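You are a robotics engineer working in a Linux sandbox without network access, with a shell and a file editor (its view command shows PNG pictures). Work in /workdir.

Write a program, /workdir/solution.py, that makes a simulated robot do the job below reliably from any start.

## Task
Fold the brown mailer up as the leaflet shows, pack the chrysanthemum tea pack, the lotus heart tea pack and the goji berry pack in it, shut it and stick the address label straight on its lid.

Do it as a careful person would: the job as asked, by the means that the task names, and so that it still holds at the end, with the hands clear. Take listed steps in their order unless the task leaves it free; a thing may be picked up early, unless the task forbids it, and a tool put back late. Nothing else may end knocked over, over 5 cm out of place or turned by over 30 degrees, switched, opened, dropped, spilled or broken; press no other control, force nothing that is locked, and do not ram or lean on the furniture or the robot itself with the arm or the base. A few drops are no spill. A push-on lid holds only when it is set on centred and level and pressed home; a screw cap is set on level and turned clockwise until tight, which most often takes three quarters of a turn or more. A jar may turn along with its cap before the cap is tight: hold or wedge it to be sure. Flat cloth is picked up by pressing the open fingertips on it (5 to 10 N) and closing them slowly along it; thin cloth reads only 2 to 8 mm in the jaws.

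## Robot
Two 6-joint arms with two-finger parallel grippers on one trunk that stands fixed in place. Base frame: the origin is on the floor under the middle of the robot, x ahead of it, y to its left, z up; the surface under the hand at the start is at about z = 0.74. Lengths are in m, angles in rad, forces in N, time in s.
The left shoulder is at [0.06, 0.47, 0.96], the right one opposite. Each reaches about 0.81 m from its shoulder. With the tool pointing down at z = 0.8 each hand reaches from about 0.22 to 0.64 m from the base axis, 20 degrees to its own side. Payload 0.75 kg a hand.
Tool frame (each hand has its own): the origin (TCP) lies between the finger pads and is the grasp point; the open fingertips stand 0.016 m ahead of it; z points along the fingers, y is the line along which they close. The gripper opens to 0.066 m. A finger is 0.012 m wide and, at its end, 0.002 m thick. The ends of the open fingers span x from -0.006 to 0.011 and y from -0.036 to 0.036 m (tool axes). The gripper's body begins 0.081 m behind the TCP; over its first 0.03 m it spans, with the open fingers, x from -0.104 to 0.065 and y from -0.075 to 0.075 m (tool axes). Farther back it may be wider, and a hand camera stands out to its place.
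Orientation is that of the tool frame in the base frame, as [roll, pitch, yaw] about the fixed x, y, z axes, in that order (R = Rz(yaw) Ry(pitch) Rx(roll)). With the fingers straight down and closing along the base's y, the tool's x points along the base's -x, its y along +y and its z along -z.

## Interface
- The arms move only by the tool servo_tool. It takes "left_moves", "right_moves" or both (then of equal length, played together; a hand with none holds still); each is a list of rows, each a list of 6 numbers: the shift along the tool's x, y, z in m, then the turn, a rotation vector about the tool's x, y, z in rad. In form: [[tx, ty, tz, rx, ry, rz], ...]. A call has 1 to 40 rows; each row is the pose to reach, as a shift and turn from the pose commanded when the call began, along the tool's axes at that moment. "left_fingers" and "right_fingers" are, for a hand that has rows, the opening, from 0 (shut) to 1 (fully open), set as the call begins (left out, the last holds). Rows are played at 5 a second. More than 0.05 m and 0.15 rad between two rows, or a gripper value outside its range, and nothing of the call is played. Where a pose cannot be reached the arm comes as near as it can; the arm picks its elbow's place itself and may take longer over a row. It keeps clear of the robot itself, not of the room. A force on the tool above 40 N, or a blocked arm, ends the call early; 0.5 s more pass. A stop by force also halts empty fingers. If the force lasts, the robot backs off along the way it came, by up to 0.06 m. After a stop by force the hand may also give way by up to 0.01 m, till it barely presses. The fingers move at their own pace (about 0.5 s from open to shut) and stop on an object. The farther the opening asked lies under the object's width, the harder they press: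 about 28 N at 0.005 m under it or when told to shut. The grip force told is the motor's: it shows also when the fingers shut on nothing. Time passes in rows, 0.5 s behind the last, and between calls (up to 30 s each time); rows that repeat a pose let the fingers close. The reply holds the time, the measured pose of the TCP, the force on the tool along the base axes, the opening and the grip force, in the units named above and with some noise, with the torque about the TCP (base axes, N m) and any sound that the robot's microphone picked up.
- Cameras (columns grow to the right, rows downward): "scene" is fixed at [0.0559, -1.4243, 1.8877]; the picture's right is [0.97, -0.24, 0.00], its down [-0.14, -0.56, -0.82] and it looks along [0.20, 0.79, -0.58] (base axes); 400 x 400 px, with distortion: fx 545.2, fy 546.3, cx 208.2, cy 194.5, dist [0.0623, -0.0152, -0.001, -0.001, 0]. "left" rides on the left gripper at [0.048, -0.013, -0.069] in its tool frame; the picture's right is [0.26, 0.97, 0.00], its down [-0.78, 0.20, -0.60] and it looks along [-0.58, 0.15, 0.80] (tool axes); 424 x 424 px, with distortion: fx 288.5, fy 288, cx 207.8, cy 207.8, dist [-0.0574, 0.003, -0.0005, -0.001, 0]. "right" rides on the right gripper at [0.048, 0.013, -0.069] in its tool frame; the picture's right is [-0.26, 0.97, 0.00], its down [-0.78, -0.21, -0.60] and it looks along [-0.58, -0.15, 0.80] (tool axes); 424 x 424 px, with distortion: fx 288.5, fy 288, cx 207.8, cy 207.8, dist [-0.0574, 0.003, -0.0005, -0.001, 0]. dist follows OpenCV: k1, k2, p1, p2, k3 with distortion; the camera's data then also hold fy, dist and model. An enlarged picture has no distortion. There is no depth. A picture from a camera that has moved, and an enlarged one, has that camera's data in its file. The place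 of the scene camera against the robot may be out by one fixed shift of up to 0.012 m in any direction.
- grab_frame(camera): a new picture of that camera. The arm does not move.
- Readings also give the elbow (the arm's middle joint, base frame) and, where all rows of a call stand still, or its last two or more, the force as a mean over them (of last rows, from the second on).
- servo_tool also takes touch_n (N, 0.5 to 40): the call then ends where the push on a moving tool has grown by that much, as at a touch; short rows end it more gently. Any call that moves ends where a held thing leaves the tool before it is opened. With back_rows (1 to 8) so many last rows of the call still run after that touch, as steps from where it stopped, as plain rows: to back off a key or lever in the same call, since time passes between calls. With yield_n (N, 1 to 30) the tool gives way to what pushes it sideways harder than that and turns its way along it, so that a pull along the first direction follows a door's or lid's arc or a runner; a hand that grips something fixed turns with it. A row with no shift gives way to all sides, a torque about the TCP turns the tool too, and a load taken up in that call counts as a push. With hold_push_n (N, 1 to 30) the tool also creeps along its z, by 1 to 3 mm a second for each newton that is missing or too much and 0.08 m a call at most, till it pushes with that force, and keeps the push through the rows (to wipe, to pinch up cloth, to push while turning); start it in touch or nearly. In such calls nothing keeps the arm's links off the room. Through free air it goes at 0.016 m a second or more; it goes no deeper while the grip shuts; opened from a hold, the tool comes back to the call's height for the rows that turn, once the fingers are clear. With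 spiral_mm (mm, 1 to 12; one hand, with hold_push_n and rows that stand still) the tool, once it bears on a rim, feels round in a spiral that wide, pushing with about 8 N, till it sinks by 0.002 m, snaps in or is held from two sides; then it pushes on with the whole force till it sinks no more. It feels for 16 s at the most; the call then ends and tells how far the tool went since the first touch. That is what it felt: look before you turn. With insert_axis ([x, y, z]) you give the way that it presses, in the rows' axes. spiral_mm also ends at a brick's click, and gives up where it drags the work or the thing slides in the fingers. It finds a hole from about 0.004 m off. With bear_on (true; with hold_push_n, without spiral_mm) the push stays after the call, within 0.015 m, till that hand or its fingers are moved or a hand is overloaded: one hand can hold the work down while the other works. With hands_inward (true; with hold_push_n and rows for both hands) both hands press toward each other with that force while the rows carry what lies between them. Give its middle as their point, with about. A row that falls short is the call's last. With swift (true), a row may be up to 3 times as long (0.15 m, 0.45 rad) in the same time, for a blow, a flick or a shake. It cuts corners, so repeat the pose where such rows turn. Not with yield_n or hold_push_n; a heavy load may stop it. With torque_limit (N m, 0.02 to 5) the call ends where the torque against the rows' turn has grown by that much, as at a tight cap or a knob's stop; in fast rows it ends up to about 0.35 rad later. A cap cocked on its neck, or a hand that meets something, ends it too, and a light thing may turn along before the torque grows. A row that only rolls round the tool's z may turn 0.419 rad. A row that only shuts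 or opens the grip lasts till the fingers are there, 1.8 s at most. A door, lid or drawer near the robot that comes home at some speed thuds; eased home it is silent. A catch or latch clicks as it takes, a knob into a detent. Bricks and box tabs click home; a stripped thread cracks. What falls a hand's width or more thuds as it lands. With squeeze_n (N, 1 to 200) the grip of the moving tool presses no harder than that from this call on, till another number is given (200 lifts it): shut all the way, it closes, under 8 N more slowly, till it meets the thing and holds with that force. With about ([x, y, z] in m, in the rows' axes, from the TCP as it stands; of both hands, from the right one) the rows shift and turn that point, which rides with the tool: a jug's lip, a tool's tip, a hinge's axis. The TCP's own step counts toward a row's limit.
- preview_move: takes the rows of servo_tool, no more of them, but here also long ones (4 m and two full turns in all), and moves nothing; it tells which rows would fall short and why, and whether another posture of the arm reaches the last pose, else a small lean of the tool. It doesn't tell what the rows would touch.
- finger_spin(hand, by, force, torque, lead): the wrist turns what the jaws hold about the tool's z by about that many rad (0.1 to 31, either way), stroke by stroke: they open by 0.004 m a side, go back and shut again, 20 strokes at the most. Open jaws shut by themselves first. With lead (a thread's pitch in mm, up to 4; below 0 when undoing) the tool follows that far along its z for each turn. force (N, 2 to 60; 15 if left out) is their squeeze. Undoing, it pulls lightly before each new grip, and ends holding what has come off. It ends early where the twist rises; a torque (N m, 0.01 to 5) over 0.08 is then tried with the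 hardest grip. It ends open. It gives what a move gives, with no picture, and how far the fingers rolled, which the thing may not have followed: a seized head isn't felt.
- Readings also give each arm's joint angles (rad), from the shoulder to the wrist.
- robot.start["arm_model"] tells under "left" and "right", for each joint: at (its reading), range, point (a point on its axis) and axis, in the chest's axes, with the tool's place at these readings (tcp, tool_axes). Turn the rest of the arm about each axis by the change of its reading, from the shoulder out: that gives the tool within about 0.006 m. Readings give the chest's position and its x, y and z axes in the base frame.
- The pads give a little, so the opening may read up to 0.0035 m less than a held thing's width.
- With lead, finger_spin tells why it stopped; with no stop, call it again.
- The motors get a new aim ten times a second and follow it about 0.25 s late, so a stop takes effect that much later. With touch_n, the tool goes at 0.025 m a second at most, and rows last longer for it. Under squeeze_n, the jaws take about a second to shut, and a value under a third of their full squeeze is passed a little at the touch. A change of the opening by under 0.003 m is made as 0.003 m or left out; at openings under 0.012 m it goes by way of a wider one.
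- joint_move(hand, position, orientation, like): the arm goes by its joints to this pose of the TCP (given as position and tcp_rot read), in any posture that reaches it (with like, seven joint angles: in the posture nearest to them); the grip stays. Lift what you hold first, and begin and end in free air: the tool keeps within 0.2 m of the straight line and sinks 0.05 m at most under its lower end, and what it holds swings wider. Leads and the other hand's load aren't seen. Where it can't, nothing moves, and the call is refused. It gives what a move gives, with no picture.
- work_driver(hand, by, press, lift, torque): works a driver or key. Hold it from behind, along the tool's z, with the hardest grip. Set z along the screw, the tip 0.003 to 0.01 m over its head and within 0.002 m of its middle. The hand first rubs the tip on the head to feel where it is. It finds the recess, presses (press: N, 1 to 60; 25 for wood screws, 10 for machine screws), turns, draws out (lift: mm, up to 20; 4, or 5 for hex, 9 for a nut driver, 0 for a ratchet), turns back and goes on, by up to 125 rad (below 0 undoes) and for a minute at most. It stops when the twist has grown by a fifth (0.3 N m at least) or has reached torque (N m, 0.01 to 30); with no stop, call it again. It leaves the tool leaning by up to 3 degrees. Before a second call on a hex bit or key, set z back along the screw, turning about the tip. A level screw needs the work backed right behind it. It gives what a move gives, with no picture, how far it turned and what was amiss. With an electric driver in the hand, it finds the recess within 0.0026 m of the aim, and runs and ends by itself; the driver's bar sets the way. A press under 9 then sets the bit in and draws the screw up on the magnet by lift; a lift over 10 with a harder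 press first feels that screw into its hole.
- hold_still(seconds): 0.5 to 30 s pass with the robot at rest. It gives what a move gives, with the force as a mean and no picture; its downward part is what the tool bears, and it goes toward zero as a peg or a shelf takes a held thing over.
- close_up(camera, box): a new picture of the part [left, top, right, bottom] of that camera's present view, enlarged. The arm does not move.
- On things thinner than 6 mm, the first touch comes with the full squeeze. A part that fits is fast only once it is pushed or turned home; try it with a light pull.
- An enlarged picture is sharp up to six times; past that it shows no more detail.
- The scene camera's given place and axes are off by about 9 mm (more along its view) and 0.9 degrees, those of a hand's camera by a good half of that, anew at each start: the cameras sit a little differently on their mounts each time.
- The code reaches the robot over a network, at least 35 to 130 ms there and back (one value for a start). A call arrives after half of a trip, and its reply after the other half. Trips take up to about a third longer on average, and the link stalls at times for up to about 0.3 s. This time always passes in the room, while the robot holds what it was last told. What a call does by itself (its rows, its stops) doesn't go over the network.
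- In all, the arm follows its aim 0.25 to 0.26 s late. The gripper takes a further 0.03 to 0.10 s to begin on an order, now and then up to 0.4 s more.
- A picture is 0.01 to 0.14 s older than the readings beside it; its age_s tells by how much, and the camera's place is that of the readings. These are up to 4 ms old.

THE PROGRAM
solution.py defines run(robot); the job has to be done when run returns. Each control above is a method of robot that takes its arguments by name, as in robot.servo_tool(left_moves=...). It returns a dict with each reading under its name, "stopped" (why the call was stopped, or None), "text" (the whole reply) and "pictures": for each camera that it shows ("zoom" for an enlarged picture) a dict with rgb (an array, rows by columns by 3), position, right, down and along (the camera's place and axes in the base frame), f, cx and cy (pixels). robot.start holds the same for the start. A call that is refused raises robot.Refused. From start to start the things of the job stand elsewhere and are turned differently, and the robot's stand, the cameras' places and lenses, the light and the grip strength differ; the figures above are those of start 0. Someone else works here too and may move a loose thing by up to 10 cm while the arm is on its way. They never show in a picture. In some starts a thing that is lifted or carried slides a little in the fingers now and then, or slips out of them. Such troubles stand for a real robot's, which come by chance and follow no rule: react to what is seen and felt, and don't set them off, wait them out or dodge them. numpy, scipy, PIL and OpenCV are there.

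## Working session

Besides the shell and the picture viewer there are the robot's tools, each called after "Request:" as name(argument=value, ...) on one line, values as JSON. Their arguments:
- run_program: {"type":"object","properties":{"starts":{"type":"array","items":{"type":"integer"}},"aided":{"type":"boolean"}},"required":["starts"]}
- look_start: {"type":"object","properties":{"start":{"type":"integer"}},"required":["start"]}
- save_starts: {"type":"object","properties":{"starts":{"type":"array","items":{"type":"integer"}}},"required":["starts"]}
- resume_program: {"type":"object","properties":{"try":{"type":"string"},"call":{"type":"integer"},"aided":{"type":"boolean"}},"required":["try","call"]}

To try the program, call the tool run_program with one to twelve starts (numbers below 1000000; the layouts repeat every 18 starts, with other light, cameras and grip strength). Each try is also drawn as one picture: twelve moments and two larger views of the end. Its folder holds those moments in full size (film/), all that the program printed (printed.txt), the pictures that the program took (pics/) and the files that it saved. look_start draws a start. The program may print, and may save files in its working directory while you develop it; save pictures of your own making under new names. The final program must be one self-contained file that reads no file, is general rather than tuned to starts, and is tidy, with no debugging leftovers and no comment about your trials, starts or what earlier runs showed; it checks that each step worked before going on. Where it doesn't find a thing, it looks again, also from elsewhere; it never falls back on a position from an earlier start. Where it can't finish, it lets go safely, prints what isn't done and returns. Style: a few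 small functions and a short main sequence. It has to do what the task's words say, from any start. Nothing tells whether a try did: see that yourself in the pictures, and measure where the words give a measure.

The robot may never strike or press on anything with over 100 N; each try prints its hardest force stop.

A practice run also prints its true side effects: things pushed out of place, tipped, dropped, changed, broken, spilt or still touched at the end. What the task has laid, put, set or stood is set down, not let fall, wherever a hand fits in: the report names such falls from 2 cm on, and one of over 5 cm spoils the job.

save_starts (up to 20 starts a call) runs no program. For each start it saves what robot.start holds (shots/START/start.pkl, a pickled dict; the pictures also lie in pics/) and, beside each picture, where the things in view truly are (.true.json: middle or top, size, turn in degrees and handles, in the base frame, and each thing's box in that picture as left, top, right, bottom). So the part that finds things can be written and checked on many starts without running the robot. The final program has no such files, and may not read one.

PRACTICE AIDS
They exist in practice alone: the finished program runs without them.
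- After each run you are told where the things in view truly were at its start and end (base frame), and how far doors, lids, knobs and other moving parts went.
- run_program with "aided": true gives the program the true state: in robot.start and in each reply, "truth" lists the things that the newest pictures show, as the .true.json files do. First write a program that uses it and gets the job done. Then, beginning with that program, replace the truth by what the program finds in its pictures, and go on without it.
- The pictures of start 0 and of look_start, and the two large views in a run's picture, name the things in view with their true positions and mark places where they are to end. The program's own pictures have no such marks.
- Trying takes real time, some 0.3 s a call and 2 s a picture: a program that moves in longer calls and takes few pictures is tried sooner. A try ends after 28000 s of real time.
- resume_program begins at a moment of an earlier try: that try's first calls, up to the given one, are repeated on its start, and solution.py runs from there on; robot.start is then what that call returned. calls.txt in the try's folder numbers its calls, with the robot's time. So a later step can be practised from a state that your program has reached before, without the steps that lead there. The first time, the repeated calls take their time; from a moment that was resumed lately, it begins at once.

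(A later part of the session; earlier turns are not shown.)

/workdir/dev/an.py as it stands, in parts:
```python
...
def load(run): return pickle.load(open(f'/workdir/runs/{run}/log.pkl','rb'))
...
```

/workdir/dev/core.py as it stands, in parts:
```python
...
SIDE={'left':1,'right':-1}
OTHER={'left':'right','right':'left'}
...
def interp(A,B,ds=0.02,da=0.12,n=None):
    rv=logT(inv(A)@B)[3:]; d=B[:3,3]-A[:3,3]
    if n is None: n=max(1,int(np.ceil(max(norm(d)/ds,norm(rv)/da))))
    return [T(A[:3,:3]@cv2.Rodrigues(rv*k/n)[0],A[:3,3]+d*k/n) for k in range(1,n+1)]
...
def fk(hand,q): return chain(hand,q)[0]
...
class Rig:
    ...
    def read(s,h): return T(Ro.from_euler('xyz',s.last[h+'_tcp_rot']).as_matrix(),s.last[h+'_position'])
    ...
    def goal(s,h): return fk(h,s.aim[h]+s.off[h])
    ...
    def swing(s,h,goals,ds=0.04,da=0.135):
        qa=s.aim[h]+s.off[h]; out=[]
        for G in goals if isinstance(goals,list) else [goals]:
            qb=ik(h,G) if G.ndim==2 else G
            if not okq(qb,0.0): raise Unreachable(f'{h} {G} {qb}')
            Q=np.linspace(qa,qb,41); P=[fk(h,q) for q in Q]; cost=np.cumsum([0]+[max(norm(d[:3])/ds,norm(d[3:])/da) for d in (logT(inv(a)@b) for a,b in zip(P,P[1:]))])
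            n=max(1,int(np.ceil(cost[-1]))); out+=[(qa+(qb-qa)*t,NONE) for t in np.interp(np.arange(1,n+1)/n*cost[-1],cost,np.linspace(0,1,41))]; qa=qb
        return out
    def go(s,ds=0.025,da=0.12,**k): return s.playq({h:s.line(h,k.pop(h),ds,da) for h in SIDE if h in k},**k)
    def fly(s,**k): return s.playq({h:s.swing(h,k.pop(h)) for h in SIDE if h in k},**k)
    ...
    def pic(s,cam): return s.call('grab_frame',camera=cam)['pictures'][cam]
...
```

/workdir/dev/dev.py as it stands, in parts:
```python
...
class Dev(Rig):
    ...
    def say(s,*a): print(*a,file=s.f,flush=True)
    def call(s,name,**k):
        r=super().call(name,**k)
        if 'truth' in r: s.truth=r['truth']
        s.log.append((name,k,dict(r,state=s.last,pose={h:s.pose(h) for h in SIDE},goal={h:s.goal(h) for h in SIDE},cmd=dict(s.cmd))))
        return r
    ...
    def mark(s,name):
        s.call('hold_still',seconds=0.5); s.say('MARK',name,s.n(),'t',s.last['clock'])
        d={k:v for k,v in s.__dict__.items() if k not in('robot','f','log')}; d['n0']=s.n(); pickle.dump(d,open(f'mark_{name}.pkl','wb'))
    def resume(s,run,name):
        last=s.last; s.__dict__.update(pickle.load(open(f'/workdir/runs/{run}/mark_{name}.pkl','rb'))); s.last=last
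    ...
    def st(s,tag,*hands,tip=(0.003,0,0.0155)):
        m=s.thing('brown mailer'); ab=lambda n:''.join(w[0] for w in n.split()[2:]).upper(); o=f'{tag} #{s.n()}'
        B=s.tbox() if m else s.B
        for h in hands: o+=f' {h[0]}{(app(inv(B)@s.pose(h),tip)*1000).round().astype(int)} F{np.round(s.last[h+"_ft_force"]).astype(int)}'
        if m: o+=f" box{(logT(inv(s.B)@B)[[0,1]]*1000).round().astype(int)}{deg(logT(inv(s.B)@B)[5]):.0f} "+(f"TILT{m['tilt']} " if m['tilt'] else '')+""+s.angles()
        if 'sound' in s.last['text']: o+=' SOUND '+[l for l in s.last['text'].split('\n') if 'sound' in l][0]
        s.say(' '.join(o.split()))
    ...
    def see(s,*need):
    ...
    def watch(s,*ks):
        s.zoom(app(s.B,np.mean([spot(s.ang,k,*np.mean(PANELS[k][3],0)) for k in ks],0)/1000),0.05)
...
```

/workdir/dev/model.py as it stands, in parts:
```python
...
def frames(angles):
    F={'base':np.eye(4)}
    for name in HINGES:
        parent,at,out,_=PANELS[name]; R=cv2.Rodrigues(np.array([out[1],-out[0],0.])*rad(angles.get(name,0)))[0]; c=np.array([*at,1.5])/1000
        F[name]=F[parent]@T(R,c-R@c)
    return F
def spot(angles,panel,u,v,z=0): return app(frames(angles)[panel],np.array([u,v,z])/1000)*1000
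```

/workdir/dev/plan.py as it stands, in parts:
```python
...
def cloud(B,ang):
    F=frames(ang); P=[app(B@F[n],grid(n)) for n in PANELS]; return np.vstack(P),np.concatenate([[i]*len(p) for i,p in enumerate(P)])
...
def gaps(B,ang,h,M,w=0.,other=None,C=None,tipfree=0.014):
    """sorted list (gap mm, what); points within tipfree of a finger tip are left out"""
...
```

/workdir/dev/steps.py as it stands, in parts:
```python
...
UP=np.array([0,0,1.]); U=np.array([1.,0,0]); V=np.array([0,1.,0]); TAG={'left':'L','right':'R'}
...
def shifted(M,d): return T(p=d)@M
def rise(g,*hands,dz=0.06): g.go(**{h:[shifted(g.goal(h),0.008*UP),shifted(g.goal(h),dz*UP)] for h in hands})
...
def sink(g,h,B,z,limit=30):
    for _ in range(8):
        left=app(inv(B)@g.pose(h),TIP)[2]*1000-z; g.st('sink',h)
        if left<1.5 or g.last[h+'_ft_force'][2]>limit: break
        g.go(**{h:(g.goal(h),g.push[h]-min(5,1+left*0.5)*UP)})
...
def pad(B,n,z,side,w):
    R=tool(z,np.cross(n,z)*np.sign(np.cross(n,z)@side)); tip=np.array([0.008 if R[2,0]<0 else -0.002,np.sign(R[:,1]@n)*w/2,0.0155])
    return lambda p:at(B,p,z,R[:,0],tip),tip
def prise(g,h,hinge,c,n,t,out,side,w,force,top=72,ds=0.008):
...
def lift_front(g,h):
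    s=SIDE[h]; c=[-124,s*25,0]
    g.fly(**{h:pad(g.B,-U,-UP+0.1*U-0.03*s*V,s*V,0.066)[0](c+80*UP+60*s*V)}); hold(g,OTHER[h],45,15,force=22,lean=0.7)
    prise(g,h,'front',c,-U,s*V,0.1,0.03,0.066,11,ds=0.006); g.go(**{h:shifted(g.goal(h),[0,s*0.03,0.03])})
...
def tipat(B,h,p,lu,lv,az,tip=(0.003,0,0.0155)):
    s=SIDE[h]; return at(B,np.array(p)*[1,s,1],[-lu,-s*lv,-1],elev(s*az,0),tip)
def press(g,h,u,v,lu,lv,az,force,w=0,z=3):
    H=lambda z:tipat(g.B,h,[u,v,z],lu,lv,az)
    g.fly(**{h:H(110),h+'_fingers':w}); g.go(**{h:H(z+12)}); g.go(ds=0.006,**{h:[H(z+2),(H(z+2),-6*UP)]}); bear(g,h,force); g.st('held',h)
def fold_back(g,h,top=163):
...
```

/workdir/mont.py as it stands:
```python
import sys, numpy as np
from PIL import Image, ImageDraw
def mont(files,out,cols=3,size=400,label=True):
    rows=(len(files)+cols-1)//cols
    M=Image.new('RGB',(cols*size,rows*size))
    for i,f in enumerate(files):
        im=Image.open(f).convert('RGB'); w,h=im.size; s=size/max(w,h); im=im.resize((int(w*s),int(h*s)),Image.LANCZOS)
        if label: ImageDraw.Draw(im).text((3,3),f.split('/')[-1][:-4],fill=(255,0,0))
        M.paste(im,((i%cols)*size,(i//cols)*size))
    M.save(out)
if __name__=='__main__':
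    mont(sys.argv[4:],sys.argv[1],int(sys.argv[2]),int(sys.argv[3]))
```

```bash
cd /workdir; cat dev/dev.py dev/steps.py; cat mk.sh last.sh
```

```text
# ---- development harness
import pickle, os, traceback
np.set_printoptions(precision=3,suppress=True,linewidth=220)
class Dev(Rig):
    KEEP=None
    def __init__(s,robot):
        s.f=open('log.txt','w'); s.log=[('start',{},robot.start)]; s.truth=robot.start.get('truth'); s.n0=0; s.marks={}
        super().__init__(robot); s.scene=robot.start['pictures'].get('scene'); s.fix=np.eye(4)
    def say(s,*a): print(*a,file=s.f,flush=True)
    def call(s,name,**k):
        r=super().call(name,**k)
        if 'truth' in r: s.truth=r['truth']
        s.log.append((name,k,dict(r,state=s.last,pose={h:s.pose(h) for h in SIDE},goal={h:s.goal(h) for h in SIDE},cmd=dict(s.cmd))))
        return r
    def n(s): return s.n0+len(s.log)-1
    def mark(s,name):
        s.call('hold_still',seconds=0.5); s.say('MARK',name,s.n(),'t',s.last['clock'])
        d={k:v for k,v in s.__dict__.items() if k not in('robot','f','log')}; d['n0']=s.n(); pickle.dump(d,open(f'mark_{name}.pkl','wb'))
    def resume(s,run,name):
        last=s.last; s.__dict__.update(pickle.load(open(f'/workdir/runs/{run}/mark_{name}.pkl','rb'))); s.last=last
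    def thing(s,n):
        for t in s.truth or []:
            if t['name']==n: return t
    def tbox(s):
        m=s.thing('brown mailer'); return s.fix@T(Rz(rad(m['yaw']+90)),[m['centre'][0],m['centre'][1],0.74])
    def zoom(s,P,half,cam='scene'):
        c=s.scene; p=app(inv(camT(c)),P); u,v=proj(c,p); h=min(half*c['f']/p[2],199); u=np.clip(u,h,399-h); v=np.clip(v,h,399-h)
        return s.call('close_up',camera=cam,box=[u-h,v-h,u+h,v+h])['pictures']['zoom']
    def st(s,tag,*hands,tip=(0.003,0,0.0155)):
        m=s.thing('brown mailer'); ab=lambda n:''.join(w[0] for w in n.split()[2:]).upper(); o=f'{tag} #{s.n()}'
        B=s.tbox() if m else s.B
        for h in hands: o+=f' {h[0]}{(app(inv(B)@s.pose(h),tip)*1000).round().astype(int)} F{np.round(s.last[h+"_ft_force"]).astype(int)}'
        if m: o+=f" box{(logT(inv(s.B)@B)[[0,1]]*1000).round().astype(int)}{deg(logT(inv(s.B)@B)[5]):.0f} "+(f"TILT{m['tilt']} " if m['tilt'] else '')+""+s.angles()
        if 'sound' in s.last['text']: o+=' SOUND '+[l for l in s.last['text'].split('\n') if 'sound' in l][0]
        s.say(' '.join(o.split()))
    def now(s):
        A={NAMES[t['name'][13:]]:t['now'] for t in s.truth or [] if 'now' in t}; C={NAMES[t['name'][13:]]:t['centre'] for t in s.truth or [] if 'now' in t}
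        B=inv(s.fix)@(s.tbox() if s.thing('brown mailer') else s.B); free=[k for k in ('back','lid','front','outerL','outerR') if k not in A and any(PANELS[c][0]==k for c in A)]
        if 'lid' in free and 'back' not in A and 'back' not in free: free.append('back')
        if free:
            mid=lambda k:(np.min(PANELS[k][3],0)+np.max(PANELS[k][3],0))/2; old=getattr(s,'ang',{})
            def res(x): F=frames({**old,**A,**dict(zip(free,x))}); return np.concatenate([app(B@F[k],np.r_[mid(k),1.5]/1000)-C[k] for k in A])*1000
            from scipy.optimize import least_squares
            A.update(zip(free,least_squares(res,[old.get(k,0)+1. for k in free]).x.round(0)))
        return A
    def see(s,*need):
        s.ang=dict(getattr(s,'ang',{})); mid=lambda k:app(s.B,spot(s.ang,k,*np.mean(PANELS[k][3],0))/1000); got=set()
        tries=[(k,d) for d in (0.07,0.15) for k in need+('base',)]+[(None,c) for c in ('scene','right','left')]
        for k,how in tries:
            if k in got: continue
            s.pic(how) if k is None else s.zoom(mid(k),how)
            s.ang.update(s.now()); got|=set(s.now())
            if s.thing('brown mailer'): s.B=s.tbox(); got.add('base')
            if got>=set(need+('base',)): break
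        else: s.say('unseen',set(need+('base',))-got)
        return s.B
    def watch(s,*ks):
        s.zoom(app(s.B,np.mean([spot(s.ang,k,*np.mean(PANELS[k][3],0)) for k in ks],0)/1000),0.05)
    def angles(s): return ' '.join(f'{k}={v:.0f}' for k,v in sorted(s.now().items()) if abs(v)>1.5)
    def begin(s):
        [s.sync(h) for h in SIDE]; B0=s.tbox(); s.B=calibrate(s,B0); s.fix=s.B@inv(B0); s.mark('cal')
def run(robot):
    g=Dev(robot)
    try: main(g)
    except Exception: g.say(traceback.format_exc())
    finally: pickle.dump(g.log,open('log.pkl','wb'))
def at(B,p,z,x,tip=(0.003,0,0.0155)):
    R=tool(z,x); return B@T(R,np.array(p)/1000-R@tip)
def variant(): return int(os.getcwd().split('start')[-1])//18
NAMES={'front wall':'front','back wall':'back','lid':'lid','tuck flap':'tuck'}
for a_,b_ in (('left','L'),('right','R')): NAMES.update({f'{a_} {k}':v+b_ for k,v in {'front ear':'fear','back ear':'bear','outer wall':'outer','wall top':'top','inner wall':'inner','lid wing':'wing'}.items()})
# ---- steps
UP=np.array([0,0,1.]); U=np.array([1.,0,0]); V=np.array([0,1.,0]); TAG={'left':'L','right':'R'}
def place(x,y,yaw=0): return T(Rz(rad(yaw)),[x,y,0.74])
def shifted(M,d): return T(p=d)@M
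def rise(g,*hands,dz=0.06): g.go(**{h:[shifted(g.goal(h),0.008*UP),shifted(g.goal(h),dz*UP)] for h in hands})
def holder(B,h,u,v,z,lean=0.6,back=0.0,x=None): return at(B,[u,SIDE[h]*v,z],[back,-SIDE[h]*lean,-1],-U if x is None else x)
def slide(g,goal,v=80):
    B=g.B; H=lambda B,h,z:holder(B,h,0,v,z,back=0.2)
    g.fly(**{h:H(B,h,130) for h in SIDE},left_fingers=0,right_fingers=0)
    g.go(**{h:H(B,h,15) for h in SIDE}); g.go(ds=0.006,**{h:[H(B,h,3),(H(B,h,3),-5*UP)] for h in SIDE})
    way=interp(B,goal,0.005,0.03); d=unit(goal[:3,3]-B[:3,3]+1e-9)
    g.go(**{h:[(H(M,h,3),-5*UP+3*d) for M in way]+[(H(goal,h,3),-5*UP+3*d),H(goal,h,12),H(goal,h,60)] for h in SIDE})
    g.see(); g.say('slid',(logT(inv(goal)@g.B)[[0,1,5]]*1000).round())
def bear(g,h,force):
    for _ in range(6):
        short=force-g.last[h+'_ft_force'][2]; g.say('bear',round(short))
        if abs(short)<3: break
        g.go(**{h:(g.goal(h),g.push[h]-np.clip(0.7*short,-8,10)*UP)})
def sink(g,h,B,z,limit=30):
    for _ in range(8):
        left=app(inv(B)@g.pose(h),TIP)[2]*1000-z; g.st('sink',h)
        if left<1.5 or g.last[h+'_ft_force'][2]>limit: break
        g.go(**{h:(g.goal(h),g.push[h]-min(5,1+left*0.5)*UP)})
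def hold(g,h,u,v,force=15,**k):
    H=lambda z:holder(g.B,h,u,v,z,**k)
    g.go(**{h:[H(80),H(15)],h+'_fingers':0}); g.go(ds=0.006,**{h:[H(5),(H(5),-6*UP)]}); bear(g,h,force+5)
def pad(B,n,z,side,w):
    R=tool(z,np.cross(n,z)*np.sign(np.cross(n,z)@side)); tip=np.array([0.008 if R[2,0]<0 else -0.002,np.sign(R[:,1]@n)*w/2,0.0155])
    return lambda p:at(B,p,z,R[:,0],tip),tip
def prise(g,h,hinge,c,n,t,out,side,w,force,top=72,ds=0.008):
    c=np.array(c,float); arc=lambda a:spot({hinge:a},hinge,*c)
    for stroke in range(4):
        B=g.see(hinge); a0=g.ang.get(hinge,0); g.st(f'prise {hinge} {a0}')
        if a0>25: return True
        P,tip=pad(B,n,-UP-out*n-side*t,t,w); e=arc(a0); depth=min(e[2],12); sink=-depth*(UP+(out+0.1)*n+side*t)
        g.go(**{h:[P(e+8*n+40*UP),P(e+sink+7*n+8*UP)],h+'_fingers':w/0.066}); g.trim(h)
        way=[P(e+sink+6*n),(P(e+sink+6*n),-2*UP),(P(e+sink),-2*UP),(P(e+sink),B[:3,:3]@(-force*n)-2*UP)]; g.go(ds=0.003,**{h:way}); g.st('load',h,tip=tip)
        g.go(ds=ds,**{h:[(P(arc(a)+sink),(B@frames({hinge:a})[hinge])[:3,:3]@(-force*np.interp(a,[30,60,80],[1,0.5,0.2])*n+2*UP)) for a in np.linspace(a0,top,int(top/8))[1:]]}); g.st('top',h,tip=tip)
        g.go(**{h:[P(arc(min(top,70))+sink),P(arc(min(top,70))+20*UP),P(arc(min(top,70))*[0,0,1]+c+20*UP+8*n)]})
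def lift_lid(g,h):
    s=SIDE[h]; hold(g,OTHER[h],-45,15,x=-s*V); n=np.array([.94,s*.345,0]); t=np.array([-.345,s*.94,0]); c=[226.5,s*102.5,0]
    g.fly(**{h:pad(g.B,n,-UP-0.25*n-0.35*t,t,0.05)[0](c+80*UP)})
    prise(g,h,'back',c,n,t,0.25,0.35,0.05,7.5,top=98,ds=0.015); g.go(**{h:shifted(g.goal(h),[-0.05,s*0.12,0])})
def lift_front(g,h):
    s=SIDE[h]; c=[-124,s*25,0]
    g.fly(**{h:pad(g.B,-U,-UP+0.1*U-0.03*s*V,s*V,0.066)[0](c+80*UP+60*s*V)}); hold(g,OTHER[h],45,15,force=22,lean=0.7)
    prise(g,h,'front',c,-U,s*V,0.1,0.03,0.066,11,ds=0.006); g.go(**{h:shifted(g.goal(h),[0,s*0.03,0.03])})
def drag(g,h,d,force=8):
    M=g.goal(h); f=3*unit(d); F=g.push[h]
    g.go(ds=0.005,**{h:[(M,-force*UP),(shifted(M,d),-force*UP+f),(shifted(M,d),-force*UP+f),(shifted(M,d),F)]})
def fold_front(g,h):
    s=SIDE[h]; B=g.see('front'); a0=g.ang['front']; tip=[0.008,0,0.0155]; R=B[:3,:3]; v=s*40
    E=lambda p,lean=0:at(B,p,[lean,-s*0.45,-1],U,tip); edge=lambda a,d:E(spot({'front':a},'front',-124,v)+d*np.array([-0.22,-s*0.45,-1]))
    N=lambda a,f:R@frames({'front':a})['front'][:3,2]*f; face=lambda a,r:E(spot({'front':a},'front',-59-r,v),0.1)
    g.fly(**{h:shifted(edge(a0,-40),[-0.012,0,0]),h+'_fingers':0}); g.go(**{h:shifted(edge(a0,20),[-0.006,0,0])}); g.st('ready',h,tip=tip)
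    g.go(ds=0.008,**{h:[(edge(a,np.interp(a,[a0,100],[20,10])),N(a,4)) for a in np.linspace(a0,100,6)]}); g.st('a100',h,tip=tip)
    for a in (125,150,170,180): g.go(ds=0.008,**{h:(face(a,54),N(a,5))}); g.st(f'a{a}',h,tip=tip)
    g.go(**{h:(face(180,54),-10*UP)}); g.st('pressed',h,tip=tip); g.zoom(app(B,[0,0,0.03]),0.15)
    g.go(**{h:[face(150,55),face(120,60),face(100,70),face(100,110)]}); g.see('front'); g.st('free')
def tipat(B,h,p,lu,lv,az,tip=(0.003,0,0.0155)):
    s=SIDE[h]; return at(B,np.array(p)*[1,s,1],[-lu,-s*lv,-1],elev(s*az,0),tip)
def press(g,h,u,v,lu,lv,az,force,w=0,z=3):
    H=lambda z:tipat(g.B,h,[u,v,z],lu,lv,az)
    g.fly(**{h:H(110),h+'_fingers':w}); g.go(**{h:H(z+12)}); g.go(ds=0.006,**{h:[H(z+2),(H(z+2),-6*UP)]}); bear(g,h,force); g.st('held',h)
def fold_back(g,h,top=163):
    s=SIDE[h]; o=OTHER[h]; press(g,o,0,190,0,0.45,-90,27,1); B=g.see('back','lid'); a0=g.ang['back']; lid=g.ang['lid']; R=B[:3,:3]
    edge=lambda a,d,out=4:tipat(B,h,spot({'back':a,'lid':lid},'lid',226.5+out,102.5)+d*np.array([0,-0.55,-1]),0,0.55,-90)
    N=lambda a,f:R@frames({'back':a})['back'][:3,2]*f
    g.fly(**{h:edge(a0,-30,14),h+'_fingers':0}); g.go(**{h:[edge(a0,0,18),edge(a0,25,22),edge(a0,25,10)]}); g.st('ready',h)
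    K=[(60,150,108,-14,.3,.55),(80,150,105,-8,.7,.55),(95,150,98,-2,.85,.55),(110,130,80,-1,.85,.5),(125,100,55,-1,.7,.4),(140,70,30,-1,.5,.3),(150,57,20,-1,.3,.3),(top,57,20,-1,.2,.3)]
    key=lambda a,r,v,z,lu,lv:tipat(B,h,spot({'back':a},'back',59+r,v,z),lu,lv,-90)
    g.go(ds=0.012,**{h:[(key(*k),N(k[0],(300+400*(k[0]>140))/k[1])) for k in K]})
    sink(g,h,B,spot({'back':top},'back',59+57,0,-1)[2])
    g.go(**{h:[key(*k) for k in [(150,55,20,-1,.3,.3),(125,55,50,-1,.7,.4),(100,60,80,-3,.85,.55),(80,90,150,-20,.7,.7),(80,150,220,-20,.5,.7)]]}); g.see('back','lid'); g.st('free'); g.zoom(app(B,[0,0,0.08]),0.2)
#!/bin/bash
cd /workdir; cat dev/core.py dev/model.py dev/dev.py dev/steps.py "$@" > solution.py; python3 -m py_compile solution.py
#!/bin/bash
# last.sh [ncols size skip]: log + montage of the last run
cd /workdir; d=$(ls -d runs/* | tail -1); echo $d; grep -v "^view" $d/log.txt | cut -c1-230
f=$(ls $d/pics/*.png | grep -v "/000_" | tail -n ${3:-12}); [ -n "$f" ] && python3 mont.py pics/a.png ${1:-3} ${2:-400} $f
```

```bash
cd /workdir; cat dev/plan.py dev/viz.py; cat dev/e.py; ls pics | head -50
```

```text
"""fast offline clearance"""
from viz import *
from functools import lru_cache
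UP=np.array([0,0,1.]); U=np.array([1.,0,0]); V=np.array([0,1.,0]); TAG={'left':'L','right':'R'}
def place(x,y,yaw=0): return T(Rz(rad(yaw)),[x,y,0.74])
@lru_cache(None)
def hulls(h,w):
    P=parts(h,w); out={}
    for k,v in P.items():
        E=np.unique(ConvexHull(v).equations.round(6),axis=0); out[k]=(E,v,surface(v,0.012))
    return out
def cloud(B,ang):
    F=frames(ang); P=[app(B@F[n],grid(n)) for n in PANELS]; return np.vstack(P),np.concatenate([[i]*len(p) for i,p in enumerate(P)])
PN=list(PANELS); ROOM=[265]
def gaps(B,ang,h,M,w=0.,other=None,C=None,tipfree=0.014):
    """sorted list (gap mm, what); points within tipfree of a finger tip are left out"""
    P,I=C or cloud(B,ang); Q=app(inv(M),P); out=[]
    keep=np.minimum(norm(Q-[0.003,w/2,0.0155],axis=1),norm(Q-[0.003,-w/2,0.0155],axis=1))>tipfree
    keep&=norm(Q-[0,0,-0.08],axis=1)<0.2; Q=Q[keep]; I=I[keep]
    q=ik(h,M)
    if not okq(q): out.append((-50,'REACH'))
    else:
        wr=chain(h,q)[3]; out.append((min(60,(0.604-norm(wr-[0.06,SIDE[h]*0.47,0.96]))*1000),'reach'))
        if abs(q[4])<0.25: out.append((abs(q[4])*40,'sing'))
        out.append((min(60,(3.05-abs(q[5]))*100),'roll'))
    for k,(E,v,S) in hulls(h,round(w,3)).items():
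        if len(Q):
            d=(Q@E[:,:3].T+E[:,3]).max(1); i=d.argmin(); out.append((d[i]*1000-1.5,f'{k[:4]}-{PN[I[i]]}'))
        W=app(M,S)
        if 'fing' in k: out.append((app(M,v[4:])[:,2].min()*1000-740,'fing-table'))
        else: out.append((W[:,2].min()*1000-740,k+'-table'))
        out.append((np.maximum(W[:,0]-0.16,W[:,2]-0.833).min()*1000-20,k+'-platform'))
        if ROOM:
            Wb=app(inv(B),W)*1000; out.append((np.maximum(ROOM[0]-np.abs(Wb[:,1]),Wb[:,2]-82).min(),k+'-feeder')); out.append((np.maximum(np.maximum(90-Wb[:,0],165-np.abs(Wb[:,1])),Wb[:,2]-25).min(),k+'-packs'))
        if other is not None:
            Wo=app(inv(other[0]),W); out+=[((Wo@Eo[:,:3].T+Eo[:,3]).max(1).min()*1000-15,f'{k[:4]}-OTHER.{ko[:4]}') for ko,(Eo,_,_) in hulls(OTHER[h],round(other[1],3)).items()]
    return sorted(out)
def show(tag,G,lim=12):
    seen={}
    for d,k in G:
        if d<lim: seen.setdefault(k,d)
    print(tag,' '.join(f'{k}:{d:.0f}' for k,d in list(seen.items())[:6]) or f'ok {G[0][1]}:{G[0][0]:.0f}')
def lean(B,p,lu,lv,az,tip=(0.003,0,0.0155)):
    """tool whose body leans by lu, lv (tangents); x axis toward azimuth az"""
    return at(B,p,[-lu,-lv,-1],elev(az,0),tip)
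def search(B,ang,h,p,w=0.,other=None,tip=(0.003,0,0.0155),azs=range(0,360,30),L=np.arange(-1,1.01,0.25),top=5,skip=()):
    C=cloud(B,ang); R=[]
    for az in azs:
        best=None
        for lu in L:
            for lv in L:
                M=lean(B,p,lu,lv,az,tip)
                if not okq(ik(h,M)): continue
                G=[g for g in gaps(B,ang,h,M,w,other,C) if not any(s in g[1] for s in skip)]; sc=min(d*(3 if k.startswith('fing') and d>0 else 1) for d,k in G)
                if best is None or sc>best[0]: best=(sc,az,lu,lv,G)
        if best: R.append(best)
    for sc,az,lu,lv,G in sorted(R,key=lambda r:-r[0])[:top]: show(f'  {sc:.0f} az{az} lu{lu:.2f} lv{lv:.2f}',G,20)
def score(G,k=2.5): return min(min(d*(k if n.startswith('fing') and d>0 else 1) for d,n in G),25)
def path_search(B,keys,h,w=0.,other=None,tip=(0.003,0,0.0155),azs=range(0,360,30),L=np.arange(-.9,.91,.3),top=3,skip=()):
    """keys: list of (ang,p)"""
    R=[]; Cs=[cloud(B,k[0]) for k in keys]
    for az in azs:
        row=[]
        for (ang,p,*sk),C in zip(keys,Cs):
            def f(lu,lv):
                M=lean(B,p,lu,lv,az,tip)
                if not okq(ik(h,M)) or np.hypot(lu,lv)>1.1: return -99,lu,lv,[]
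                G=[g for g in gaps(B,ang,h,M,w,other,C) if not any(s in g[1] for s in list(skip)+sk)]; return score(G)-0.5*np.hypot(lu,lv),lu,lv,G
            b=max((f(a,c) for a in L for c in L),key=lambda r:r[0])
            for d in (0.15,0.07): b=max([b]+[f(b[1]+i*d,b[2]+j*d) for i in (-1,0,1) for j in (-1,0,1) if i or j],key=lambda r:r[0])
            row.append(b)
        R.append((min(b[0] for b in row),az,row))
    for sc,az,row in sorted(R,key=lambda r:-r[0])[:top]:
        print(f'az{az} {sc:.0f}')
        for b in row: show(f'   {b[0]:.0f} ({b[1]:.2f},{b[2]:.2f})',b[3][:3],20)
import sys; sys.path.insert(0,'/workdir/dev')
from core import *
exec(open('/workdir/dev/model.py').read())
from scipy.spatial import ConvexHull, cKDTree
np.set_printoptions(precision=2,suppress=True,linewidth=200)
def bx(x,y,z): return np.array([[a,b,c] for a in x for b in y for c in z],float)
def parts(h,w):
    w=w*500; P={}
    for s in (1,-1):
        P['finger%d'%s]=np.vstack([bx([-2,8],[s*w,s*(w+2)],[15.5]),bx([-27,22],[s*(w+7),s*(w+33)],[-55]),bx([-27,22],[s*(w+7),s*(w+35)],[-81])])
    P['rail']=bx([-28,25],[-75,75],[-111,-81]); P['motor']=bx([-40,35],[-38,38],[-165,-111]); P['wrist']=bx([-30,30],[-30,30],[-215,-165])
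    P['d405']=bx([-104,-28],[-24,24],[-135,-85]); P['cam']=bx([42,66],[-SIDE[h]*15-12,-SIDE[h]*15+12],[-95,-66])
    return {k:v/1000 for k,v in P.items()}
def solids(h,M,w,q=None):
    S={k:app(M,v) for k,v in parts(h,w).items()}
    if q is not None:
        _,sh,el,wr=chain(h,q); R=tool(wr-el,[0.01,0,1]); S['forearm']=app(T(R,el),bx([-.025,.025],[-.03,.03],[0,0.3]))
    return S
def surface(V,step=0.005):
    out=[V]
    for t in ConvexHull(V).simplices:
        a,b,c=V[t]; n=int(max(norm(a-b),norm(a-c),norm(b-c))/step)+1; i,j=np.mgrid[:n+1,:n+1]; k=i+j<=n
        out.append(a+np.outer(i[k]/n,b-a)+np.outer(j[k]/n,c-a))
    return np.vstack(out)
_G={}
def grid(name,step=3):
    if name not in _G:
        P=np.array(PANELS[name][3],np.float32); lo=P.min(0); hi=P.max(0)
        G=[(u,v) for u in np.arange(lo[0],hi[0],step*2) for v in np.arange(lo[1],hi[1],step*2) if cv2.pointPolygonTest(P,(float(u),float(v)),False)>=0]
        for a,b in zip(P,np.roll(P,1,0)): G+=list(np.linspace(a,b,int(norm(a-b)/2)+2))
        _G[name]=np.c_[np.array(G),np.full(len(G),1.5)]/1000
    return _G[name]
def sdist(V,P):
    E=ConvexHull(V).equations; return (P@E[:,:3].T+E[:,3]).max(1).min()
def clear(B,ang,hands,lim=0.008):
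    """list of near things: hands={h:(M,w)}"""
    F=frames(ang); out=[]; S={}
    for h,(M,w) in hands.items():
        q=ik(h,M)
        if not okq(q): out.append(f'{h[0]}:REACH {q}'); q=None
        elif abs(q[4])<0.2: out.append(f'{h[0]}:sing{q[4]:.2f}')
        S[h]=solids(h,M,w,q)
        for k,V in S[h].items():
            for n in PANELS:
                d=sdist(V,app(B@F[n],grid(n)))-0.0015
                if d<(0.003 if 'fing' in k else lim): out.append(f'{h[0]}.{k}-{n}:{d*1000:.0f}')
            z=V[:,2].min()-0.74
            if z<(0 if 'fing' in k else lim): out.append(f'{h[0]}.{k}-table:{z*1000:.0f}')
            P=surface(V,0.02); d=np.maximum(P[:,0]-0.16,P[:,2]-0.833).min()
            if d<0.02 and k!='forearm': out.append(f'{h[0]}.{k}-platform:{d*1000:.0f}')
    if len(S)==2:
        best=min((sdist(V,surface(U,0.01)),a,b) for a,V in S['left'].items() for b,U in S['right'].items())
        if best[0]<0.03: out.append(f'hands {best[1]}-{best[2]}:{best[0]*1000:.0f}')
    return out
def render(B,ang,hands,eye,look=(0,0,0.05),f=700,n=400):
    C=B@T(tool(np.array(look)-eye,np.cross(np.array(look)-eye,[0,0,1])),eye); c=dict(f=f,cx=n/2,cy=n/2); im=np.full((n,n,3),200,np.uint8); F=frames(ang); tri=[]
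    for name in PANELS: tri.append((app(B@F[name],np.c_[PANELS[name][3],np.full(len(PANELS[name][3]),1.5)]/1000),(220,180,110)))
    for h,(M,w) in hands.items():
        q=ik(h,M)
        for V in solids(h,M,w,q).values(): tri+=[(V[t],(90,90,160) if h=='left' else (160,90,90)) for t in ConvexHull(V).simplices]
    Z=np.full((n,n),9.); ys,xs=np.mgrid[:n,:n]; ray=np.stack([(xs-n/2)/f,(ys-n/2)/f,np.ones((n,n))],-1)
    for P,col in tri:
        Pc=app(inv(C),P)
        if Pc[:,2].min()<0.02: continue
        N=np.cross(Pc-Pc.mean(0),np.roll(Pc,1,0)-Pc.mean(0)).sum(0)
        if norm(N)<1e-9: continue
        N=unit(N); m=np.zeros((n,n),np.uint8); p=proj(c,Pc).round().astype(np.int32); cv2.fillPoly(m,[p],1)
        if col[0]==220: cv2.polylines(m,[p],True,2)
        z=(Pc[0]@N)/(ray@N+1e-9); k=(m>0)&(z<Z)&(z>0); Z[k]=z[k]; im[k]=np.array(col)*(0.55+0.45*abs(N@unit([.3,.5,.8]))); im[k&(m==2)]=40
    return im
def overlay(c,S,k=2):
    im=cv2.resize(c['rgb'],None,fx=k,fy=k,interpolation=cv2.INTER_CUBIC); im=(255*(im/255.)**0.55).astype(np.uint8)
    for V in S.values():
        p=(proj(c,app(inv(camT(c)),V))*k).astype(np.int32); cv2.polylines(im,[cv2.convexHull(p)],True,(255,0,0),1)
    return im
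def at(B,p,z,x,tip=(0.003,0,0.0155)):
    R=tool(z,x); return B@T(R,np.array(p)/1000-R@tip)
def save(ims,cols=4,name='a'):
    ims=list(ims)+[ims[0]*0]*(-len(ims)%cols); cv2.imwrite(f'/workdir/pics/{name}.png',np.vstack([np.hstack(ims[i:i+cols]) for i in range(0,len(ims),cols)])[...,::-1])
def main(g):
    g.resume('026_start3','back'); h='right'; B=g.see('back','lid'); g.st('start')
    key=lambda a:tipat(B,h,spot({'back':a},'back',59+120,60,4),-0.85,0.3,180)
    g.fly(**{h:[shifted(key(100),[0,-0.16,0]),shifted(key(100),[0,-0.08,0]),key(100)]})
    for a in (72,60,45,30):
        g.go(**{h:[key(b) for b in np.linspace(95,a,4)]}); g.st(f'at {a}',h); g.call('hold_still',seconds=8); g.st('held')
        g.go(**{h:[key(b) for b in np.linspace(a,100,4)]}); g.call('hold_still',seconds=1); g.st('rest'); g.call('hold_still',seconds=5); g.st('rest later')
a.png
lay0.png
lay1.png
m_left0.png
m_left1.png
m_right0.png
m_right1.png
m_scene0.png
m_scene1.png
rect.png
```

View /workdir/start0/pics/000_scene.png

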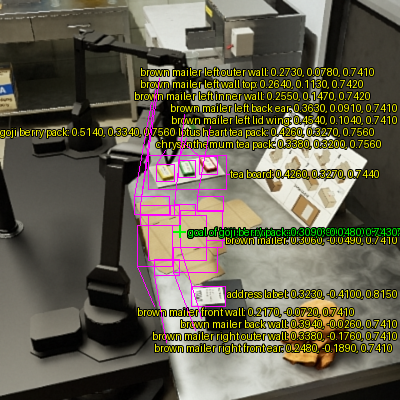

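```bash
cd /workdir; python3 - <<'E'
import json
d=json.load(open('shots/3/pics/000_scene.true.json'))
print(type(d))
for t in (d if isinstance(d,list) else d.get('things',d)): print(t)
E
```

```text
<class 'dict'>
{'name': 'brown mailer', 'centre': [0.328, -0.001, 0.741], 'size': [0.196, 0.118, 0.003], 'yaw': -94.0, 'tilt': 0, 'foot_top_z': [0.74, 0.743], 'box': [245, 184, 290, 242]}
{'name': 'chrysanthemum tea pack', 'centre': [0.521, 0.203, 0.756], 'size': [0.09, 0.045, 0.017], 'yaw': -4.0, 'tilt': 0, 'foot_top_z': [0.748, 0.765], 'box': [175, 257, 214, 281]}
{'name': 'brown mailer inside', 'top': [0.332, -0.001, 0.743], 'size': [0.152, 0.091], 'yaw': -94.0}
{'name': 'lotus heart tea pack', 'centre': [0.532, 0.29, 0.756], 'size': [0.09, 0.045, 0.017], 'yaw': -11.0, 'tilt': 0, 'foot_top_z': [0.748, 0.765], 'box': [164, 288, 207, 318]}
{'name': 'goji berry pack', 'centre': [0.543, 0.378, 0.756], 'size': [0.09, 0.045, 0.017], 'yaw': -5.0, 'tilt': 0, 'foot_top_z': [0.748, 0.765], 'box': [153, 327, 199, 357]}
{'name': 'address label', 'centre': [0.382, -0.39, 0.815], 'size': [0.06, 0.085, 0.0], 'yaw': -79.0, 'tilt': 0, 'foot_top_z': [0.814, 0.816], 'box': [235, 101, 264, 113]}
{'name': 'brown mailer left inner wall', 'centre': [0.34, 0.201, 0.742], 'handles': [[0.342, 0.225, 0.742]], 'moves': 'turns', 'axis': [1.0, -0.06, 0.0], 'pivot': [0.338, 0.169, 0.742], 'now': -0.0, 'shut_open': [90.0, 0.0], 'box': [245, 261, 290, 290]}
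{'name': 'brown mailer left wall top', 'centre': [0.338, 0.165, 0.742], 'moves': 'turns', 'axis': [1.0, -0.06, 0.0], 'pivot': [0.338, 0.162, 0.742], 'now': -0.0, 'shut_open': [90.0, 0.0], 'box': [245, 258, 290, 266]}
{'name': 'brown mailer left outer wall', 'centre': [0.336, 0.13, 0.741], 'moves': 'turns', 'axis': [1.0, -0.06, 0.0], 'pivot': [0.334, 0.097, 0.741], 'now': 0.0, 'shut_open': [90.0, 0.0], 'box': [244, 237, 292, 264]}
{'name': 'brown mailer right front ear', 'centre': [0.23, -0.117, 0.741], 'handles': [[0.233, -0.137, 0.741]], 'moves': 'turns', 'axis': [-1.0, 0.06, 0.0], 'pivot': [0.23, -0.09, 0.741], 'now': -0.0, 'shut_open': [90.0, 0.0], 'box': [296, 181, 310, 190]}
{'name': 'brown mailer right outer wall', 'centre': [0.32, -0.132, 0.741], 'moves': 'turns', 'axis': [-1.0, 0.06, 0.0], 'pivot': [0.322, -0.099, 0.741], 'now': 0.0, 'shut_open': [90.0, 0.0], 'box': [249, 169, 276, 186]}
{'name': 'brown mailer front wall', 'centre': [0.237, 0.005, 0.741], 'moves': 'turns', 'axis': [0.06, 1.0, 0.0], 'pivot': [0.269, 0.003, 0.741], 'now': 0.0, 'shut_open': [90.0, 0.0], 'box': [289, 189, 315, 243]}
{'name': 'brown mailer right wall top', 'centre': [0.318, -0.168, 0.741], 'moves': 'turns', 'axis': [-1.0, 0.06, 0.0], 'pivot': [0.318, -0.164, 0.741], 'now': -0.0, 'shut_open': [90.0, 0.0]}
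{'name': 'brown mailer left back ear', 'centre': [0.425, 0.114, 0.741], 'handles': [[0.423, 0.135, 0.741]], 'moves': 'turns', 'axis': [1.0, -0.06, 0.0], 'pivot': [0.426, 0.088, 0.741], 'now': 0.0, 'shut_open': [90.0, 0.0], 'box': [222, 234, 245, 254]}
{'name': 'brown mailer left front ear', 'centre': [0.245, 0.125, 0.741], 'handles': [[0.251, 0.146, 0.741]], 'moves': 'turns', 'axis': [1.0, -0.06, 0.0], 'pivot': [0.242, 0.099, 0.741], 'now': -0.0, 'shut_open': [90.0, 0.0], 'box': [291, 241, 314, 261]}
{'name': 'brown mailer right inner wall', 'centre': [0.316, -0.203, 0.741], 'handles': [[0.314, -0.227, 0.741]], 'moves': 'turns', 'axis': [-1.0, 0.06, 0.0], 'pivot': [0.317, -0.171, 0.741], 'now': -0.0, 'shut_open': [90.0, 0.0]}
```

```bash
cd /workdir; python3 - <<'E'
import re
s=open('dev/steps.py').read()
a=s.index('def lift_front'); b=s.index('def drag')
s=s[:a]+'''def lift_front(g,h):
    s=SIDE[h]; c=[-124,s*25,0]
    g.fly(**{h:pad(g.B,-U,-UP+0.1*U-0.03*s*V,s*V,0.066)[0](c+80*UP+60*s*V)}); press(g,OTHER[h],30,20,0,0.55,-90,27)
    prise(g,h,'front',c,-U,s*V,0.1,0.03,0.066,11,ds=0.006); g.go(**{h:shifted(g.goal(h),[0,s*0.03,0.03])})
'''+s[b:]
a=s.index('def fold_front'); b=s.index('def tipat')
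s=s[:a]+'''def dwell(g,t=5): g.call('hold_still',seconds=t)
def fold_front(g,h,top=147):
    s=SIDE[h]; B=g.see('front'); a0=g.ang['front']; tip=[0.008,0,0.0155]; R=B[:3,:3]
    edge=lambda a,d:tipat(B,h,spot({'front':a},'front',-124,40)+d*np.array([-0.22,-0.45,-1]),0,0.45,0,tip)
    face=lambda a,r:tipat(B,h,spot({'front':a},'front',-59-r,35),-0.25,0.35,0,tip); N=lambda a,f:R@frames({'front':a})['front'][:3,2]*f
    g.fly(**{h:shifted(edge(a0,-40),[-0.012,0,0]),h+'_fingers':0}); g.go(**{h:shifted(edge(a0,20),[-0.006,0,0])}); g.st('ready',h,tip=tip)
    g.go(ds=0.008,**{h:[(edge(a,np.interp(a,[a0,100],[20,10])),N(a,4)) for a in np.linspace(a0,100,6)]+[(face(a,55),N(a,f)) for a,f in ((120,5),(135,6),(top,12))]}); g.st('over',h,tip=tip)
    sink(g,h,B,spot({'front':top},'front',-59-55,0)[2],25); dwell(g); g.watch('front'); g.st('held',h,tip=tip)
    g.go(**{h:[face(130,55),face(110,60),face(90,70),face(90,110)]}); g.see('front'); g.st('free')
'''+s[b:]
s=s.replace("def fold_back(g,h,top=163)","def fold_back(g,h,top=147)").replace("(140,70,30,-1,.5,.3),(150,57,20,-1,.3,.3),(top,57,20,-1,.2,.3)]","(138,70,30,-1,.5,.3),(top,57,20,-1,.3,.3)]")
s=s.replace("sink(g,h,B,spot({'back':top},'back',59+57,0,-1)[2])","sink(g,h,B,spot({'back':top},'back',59+57,0,-1)[2],25); dwell(g); g.watch('back'); g.st('held',h)").replace("[(150,55,20,-1,.3,.3),(125,55,50","[(140,55,20,-1,.3,.3),(125,55,50")
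open('dev/steps.py','w').write(s)
E
cat > dev/e.py <<'E'
def main(g):
    g.resume('023_start3','B'); g.see('back','lid'); g.st('start')
    lift_front(g,'right'); g.mark('prised'); fold_front(g,'right'); rise(g,'left',dz=0.1); g.go(right=shifted(g.goal('right'),[0,-0.1,0.03])); g.mark('front')
    fold_back(g,'right'); g.see('front','bearL','bearR','fearL','fearR'); g.say(g.ang); g.mark('back')
E
./mk.sh dev/e.py
```

```text
(no output)
```

Request:
resume_program(try="023_start3", call=65, aided=true)

```text
start 3: the program ran to its end; ended at 89 s after 2 calls; force stops 0; side effects: none; picture: runs/031_start3/film.png
truly, at the start (base frame, m): brown mailer middle [0.328, -0.001, 0.741], turned -94.0 degrees; chrysanthemum tea pack middle [0.521, 0.203, 0.756], turned -4.0 degrees; brown mailer inside top [0.332, -0.001, 0.743], turned -94.0 degrees; lotus heart tea pack middle [0.532, 0.29, 0.756], turned -11.0 degrees; goji berry pack middle [0.543, 0.378, 0.756], turned -5.0 degrees; address label middle [0.382, -0.39, 0.815], turned -79.0 degrees; brown mailer left inner wall middle [0.34, 0.201, 0.742], turned to -0.0 degrees (shut 90.0, open 0.0); brown mailer left wall top middle [0.338, 0.165, 0.742], turned to -0.0 degrees (shut 90.0, open 0.0); brown mailer left outer wall middle [0.336, 0.13, 0.741], turned to 0.0 degrees (shut 90.0, open 0.0); brown mailer right front ear middle [0.23, -0.117, 0.741], turned to -0.0 degrees (shut 90.0, open 0.0); brown mailer right outer wall middle [0.32, -0.132, 0.741], turned to 0.0 degrees (shut 90.0, open 0.0); brown mailer front wall middle [0.237, 0.005, 0.741], turned to 0.0 degrees (shut 90.0, open 0.0); brown mailer right wall top middle [0.318, -0.168, 0.741], turned to -0.0 degrees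 (shut 90.0, open 0.0); brown mailer left back ear middle [0.425, 0.114, 0.741], turned to 0.0 degrees (shut 90.0, open 0.0); brown mailer left front ear middle [0.245, 0.125, 0.741], turned to -0.0 degrees (shut 90.0, open 0.0); brown mailer right inner wall middle [0.316, -0.203, 0.741], turned to -0.0 degrees (shut 90.0, open 0.0)
truly, at the end (base frame, m): brown mailer middle [0.366, -0.026, 0.742], turned -91.0 degrees; chrysanthemum tea pack middle [0.521, 0.203, 0.756], turned -4.0 degrees; brown mailer inside top [0.37, -0.026, 0.743], turned -91.0 degrees; lotus heart tea pack middle [0.532, 0.29, 0.756], turned -11.0 degrees; goji berry pack middle [0.543, 0.378, 0.756], turned -5.0 degrees; address label middle [0.382, -0.39, 0.815], turned -79.0 degrees; brown mailer right outer wall middle [0.363, -0.157, 0.742], turned to 0.0 degrees (shut 90.0, open 0.0); brown mailer back wall middle [0.452, -0.028, 0.759], turned to 33.3 degrees (shut 90.0, open 0.0); brown mailer right front ear middle [0.273, -0.146, 0.742], turned to 0.0 degrees (shut 90.0, open 0.0); brown mailer right wall top middle [0.363, -0.193, 0.742], turned to 0.0 degrees (shut 90.0, open 0.0); brown mailer left outer wall middle [0.369, 0.105, 0.742], turned to 0.0 degrees (shut 90.0, open 0.0); brown mailer left back ear middle [0.454, 0.093, 0.759], turned to -0.0 degrees (shut 90.0, open 0.0); brown mailer front wall middle [0.275, -0.024, 0.742], turned to 0.4 degrees (shut 90.0, open 0.0); brown mailer right inner wall middle [0.362, -0.228, 0.742], turned to 0.0 degrees (shut 90.0, open 0.0); brown mailer right back ear middle [0.449, -0.149, 0.759], turned to -0.0 degrees (shut 90.0, open 0.0); brown mailer lid middle [0.528, -0.03, 0.808], turned to -0.6 degrees (shut 90.0, open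 0.0)
truly, parts that move: brown mailer left inner wall turns from 90 (shut) to 0 (open) degrees: -0 at the start, -0 to -0 on the way, -0 at the end; brown mailer left wall top turns from 90 (shut) to 0 (open) degrees: -0 at the start, -0 to -0 on the way, -0 at the end; brown mailer left outer wall turns from 90 (shut) to 0 (open) degrees: 0 at the start, 0 to 0 on the way, 0 at the end; brown mailer right front ear turns from 90 (shut) to 0 (open) degrees: -0 at the start, -0 to -0 on the way, 0 at the end; brown mailer right outer wall turns from 90 (shut) to 0 (open) degrees: 0 at the start, 0 to 0 on the way, 0 at the end; brown mailer front wall turns from 90 (shut) to 0 (open) degrees: 0 at the start, 0 to 0.4 on the way, 0.4 at the end; brown mailer right wall top turns from 90 (shut) to 0 (open) degrees: -0 at the start, -0 to -0 on the way, 0 at the end; brown mailer left back ear turns from 90 (shut) to 0 (open) degrees: 0 at the start, 0 to 0 on the way, -0 at the end
```

```bash
cd /workdir; ./last.sh 4 400 4
```

```text
runs/031_start3
start #66 box[0 0]0 back=33
STOP stopped in row 7 (right hand): the arm was blocked (hand on the other arm); the commanded pose is now the measured one
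Traceback (most recent call last):
  File "solution.py", line 321, in run
    try: main(g)
         ~~~~^^^
  File "solution.py", line 405, in main
    lift_front(g,'right'); g.mark('prised'); fold_front(g,'right'); rise(g,'left',dz=0.1); g.go(right=shifted(g.goal('right'),[0,-0.1,0.03])); g.mark('front')
    ~~~~~~~~~~^^^^^^^^^^^
  File "solution.py", line 374, in lift_front
    g.fly(**{h:pad(g.B,-U,-UP+0.1*U-0.03*s*V,s*V,0.066)[0](c+80*UP+60*s*V)}); press(g,OTHER[h],30,20,0,0.55,-90,27)
    ~~~~~^^^^^^^^^^^^^^^^^^^^^^^^^^^^^^^^^^^^^^^^^^^^^^^^^^^^^^^^^^^^^^^^^^^
  File "solution.py", line 105, in fly
    def fly(s,**k): return s.playq({h:s.swing(h,k.pop(h)) for h in SIDE if h in k},**k)
                           ~~~~~~~^^^^^^^^^^^^^^^^^^^^^^^^^^^^^^^^^^^^^^^^^^^^^^^^^^^^^
  File "solution.py", line 84, in playq
    raise Stopped(r['stopped'])
<run_path>.Stopped: stopped in row 7 (right hand): the arm was blocked (hand on the other arm); the commanded pose is now the measured one
```

```bash
cd /workdir; python3 - <<'E'
s=open('dev/dev.py').read()
s=s.replace("    def n(s):","""    def fly(s,**k):
        paths={h:s.swing(h,k[h]) for h in SIDE if h in k}
        if hasattr(s,'ang'):
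            import sys; sys.path.insert(0,'/workdir/dev'); import plan; C=plan.cloud(s.B,s.ang); worst={}
            for i in range(max(map(len,paths.values()))):
                M={h:fk(h,paths[h][min(i,len(paths[h])-1)][0]) if h in paths else s.goal(h) for h in SIDE}; W={h:max(k.get(h+'_fingers',0)*0.066,s.last[h+'_width']) for h in SIDE}
                for h in paths:
                    for d,n in plan.gaps(s.B,s.ang,h,M[h],W[h],(M[OTHER[h]],W[OTHER[h]]),C,0):
                        if d<6 and n not in('sing','roll','reach'): worst[h[0]+'.'+n]=min(worst.get(h[0]+'.'+n,99),round(d))
            if worst: s.say('FLY?',s.n(),worst)
        return super().fly(**k)
    def n(s):""")
open('dev/dev.py','w').write(s)
s=open('dev/steps.py').read()
s=s.replace("def press(g,","""def park(g,*hands):
    g.fly(**{h:tipat(g.B,h,[-90,190,190],0,0,135) for h in hands},**{h+'_fingers':1 for h in hands})
def look(g,*need):
    g.call('hold_still',seconds=0.5); [g.pic(h) for h in SIDE]; return g.see(*need)
def press(g,""")
open('dev/steps.py','w').write(s)
E
cat > dev/e.py <<'E'
def main(g):
    g.resume('023_start3','B'); g.see('back','lid'); g.st('start'); park(g,*SIDE); look(g)
    lift_front(g,'right'); g.mark('prised'); fold_front(g,'right'); rise(g,'left',dz=0.1); park(g,*SIDE); look(g); g.mark('front')
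    fold_back(g,'right'); rise(g,'left',dz=0.1); park(g,*SIDE); look(g,'front','bearL','bearR','fearL','fearR'); g.say(g.ang); g.mark('back')
E
./mk.sh dev/e.py
cat > last.sh <<'E'
#!/bin/bash
# last.sh [ncols size count pattern]: log + montage of the last run
cd /workdir; d=$(ls -d runs/* | tail -1); echo $d; grep -v "^view\|^bear\|^sink\|^    \|^  File" $d/log.txt | cut -c1-230
f=$(ls $d/pics/*.png | grep -v "/000_" | grep "${4:-.}" | tail -n ${3:-12}); [ -n "$f" ] && python3 mont.py pics/a.png ${1:-3} ${2:-400} $f
E
```

```text
(no output)
```

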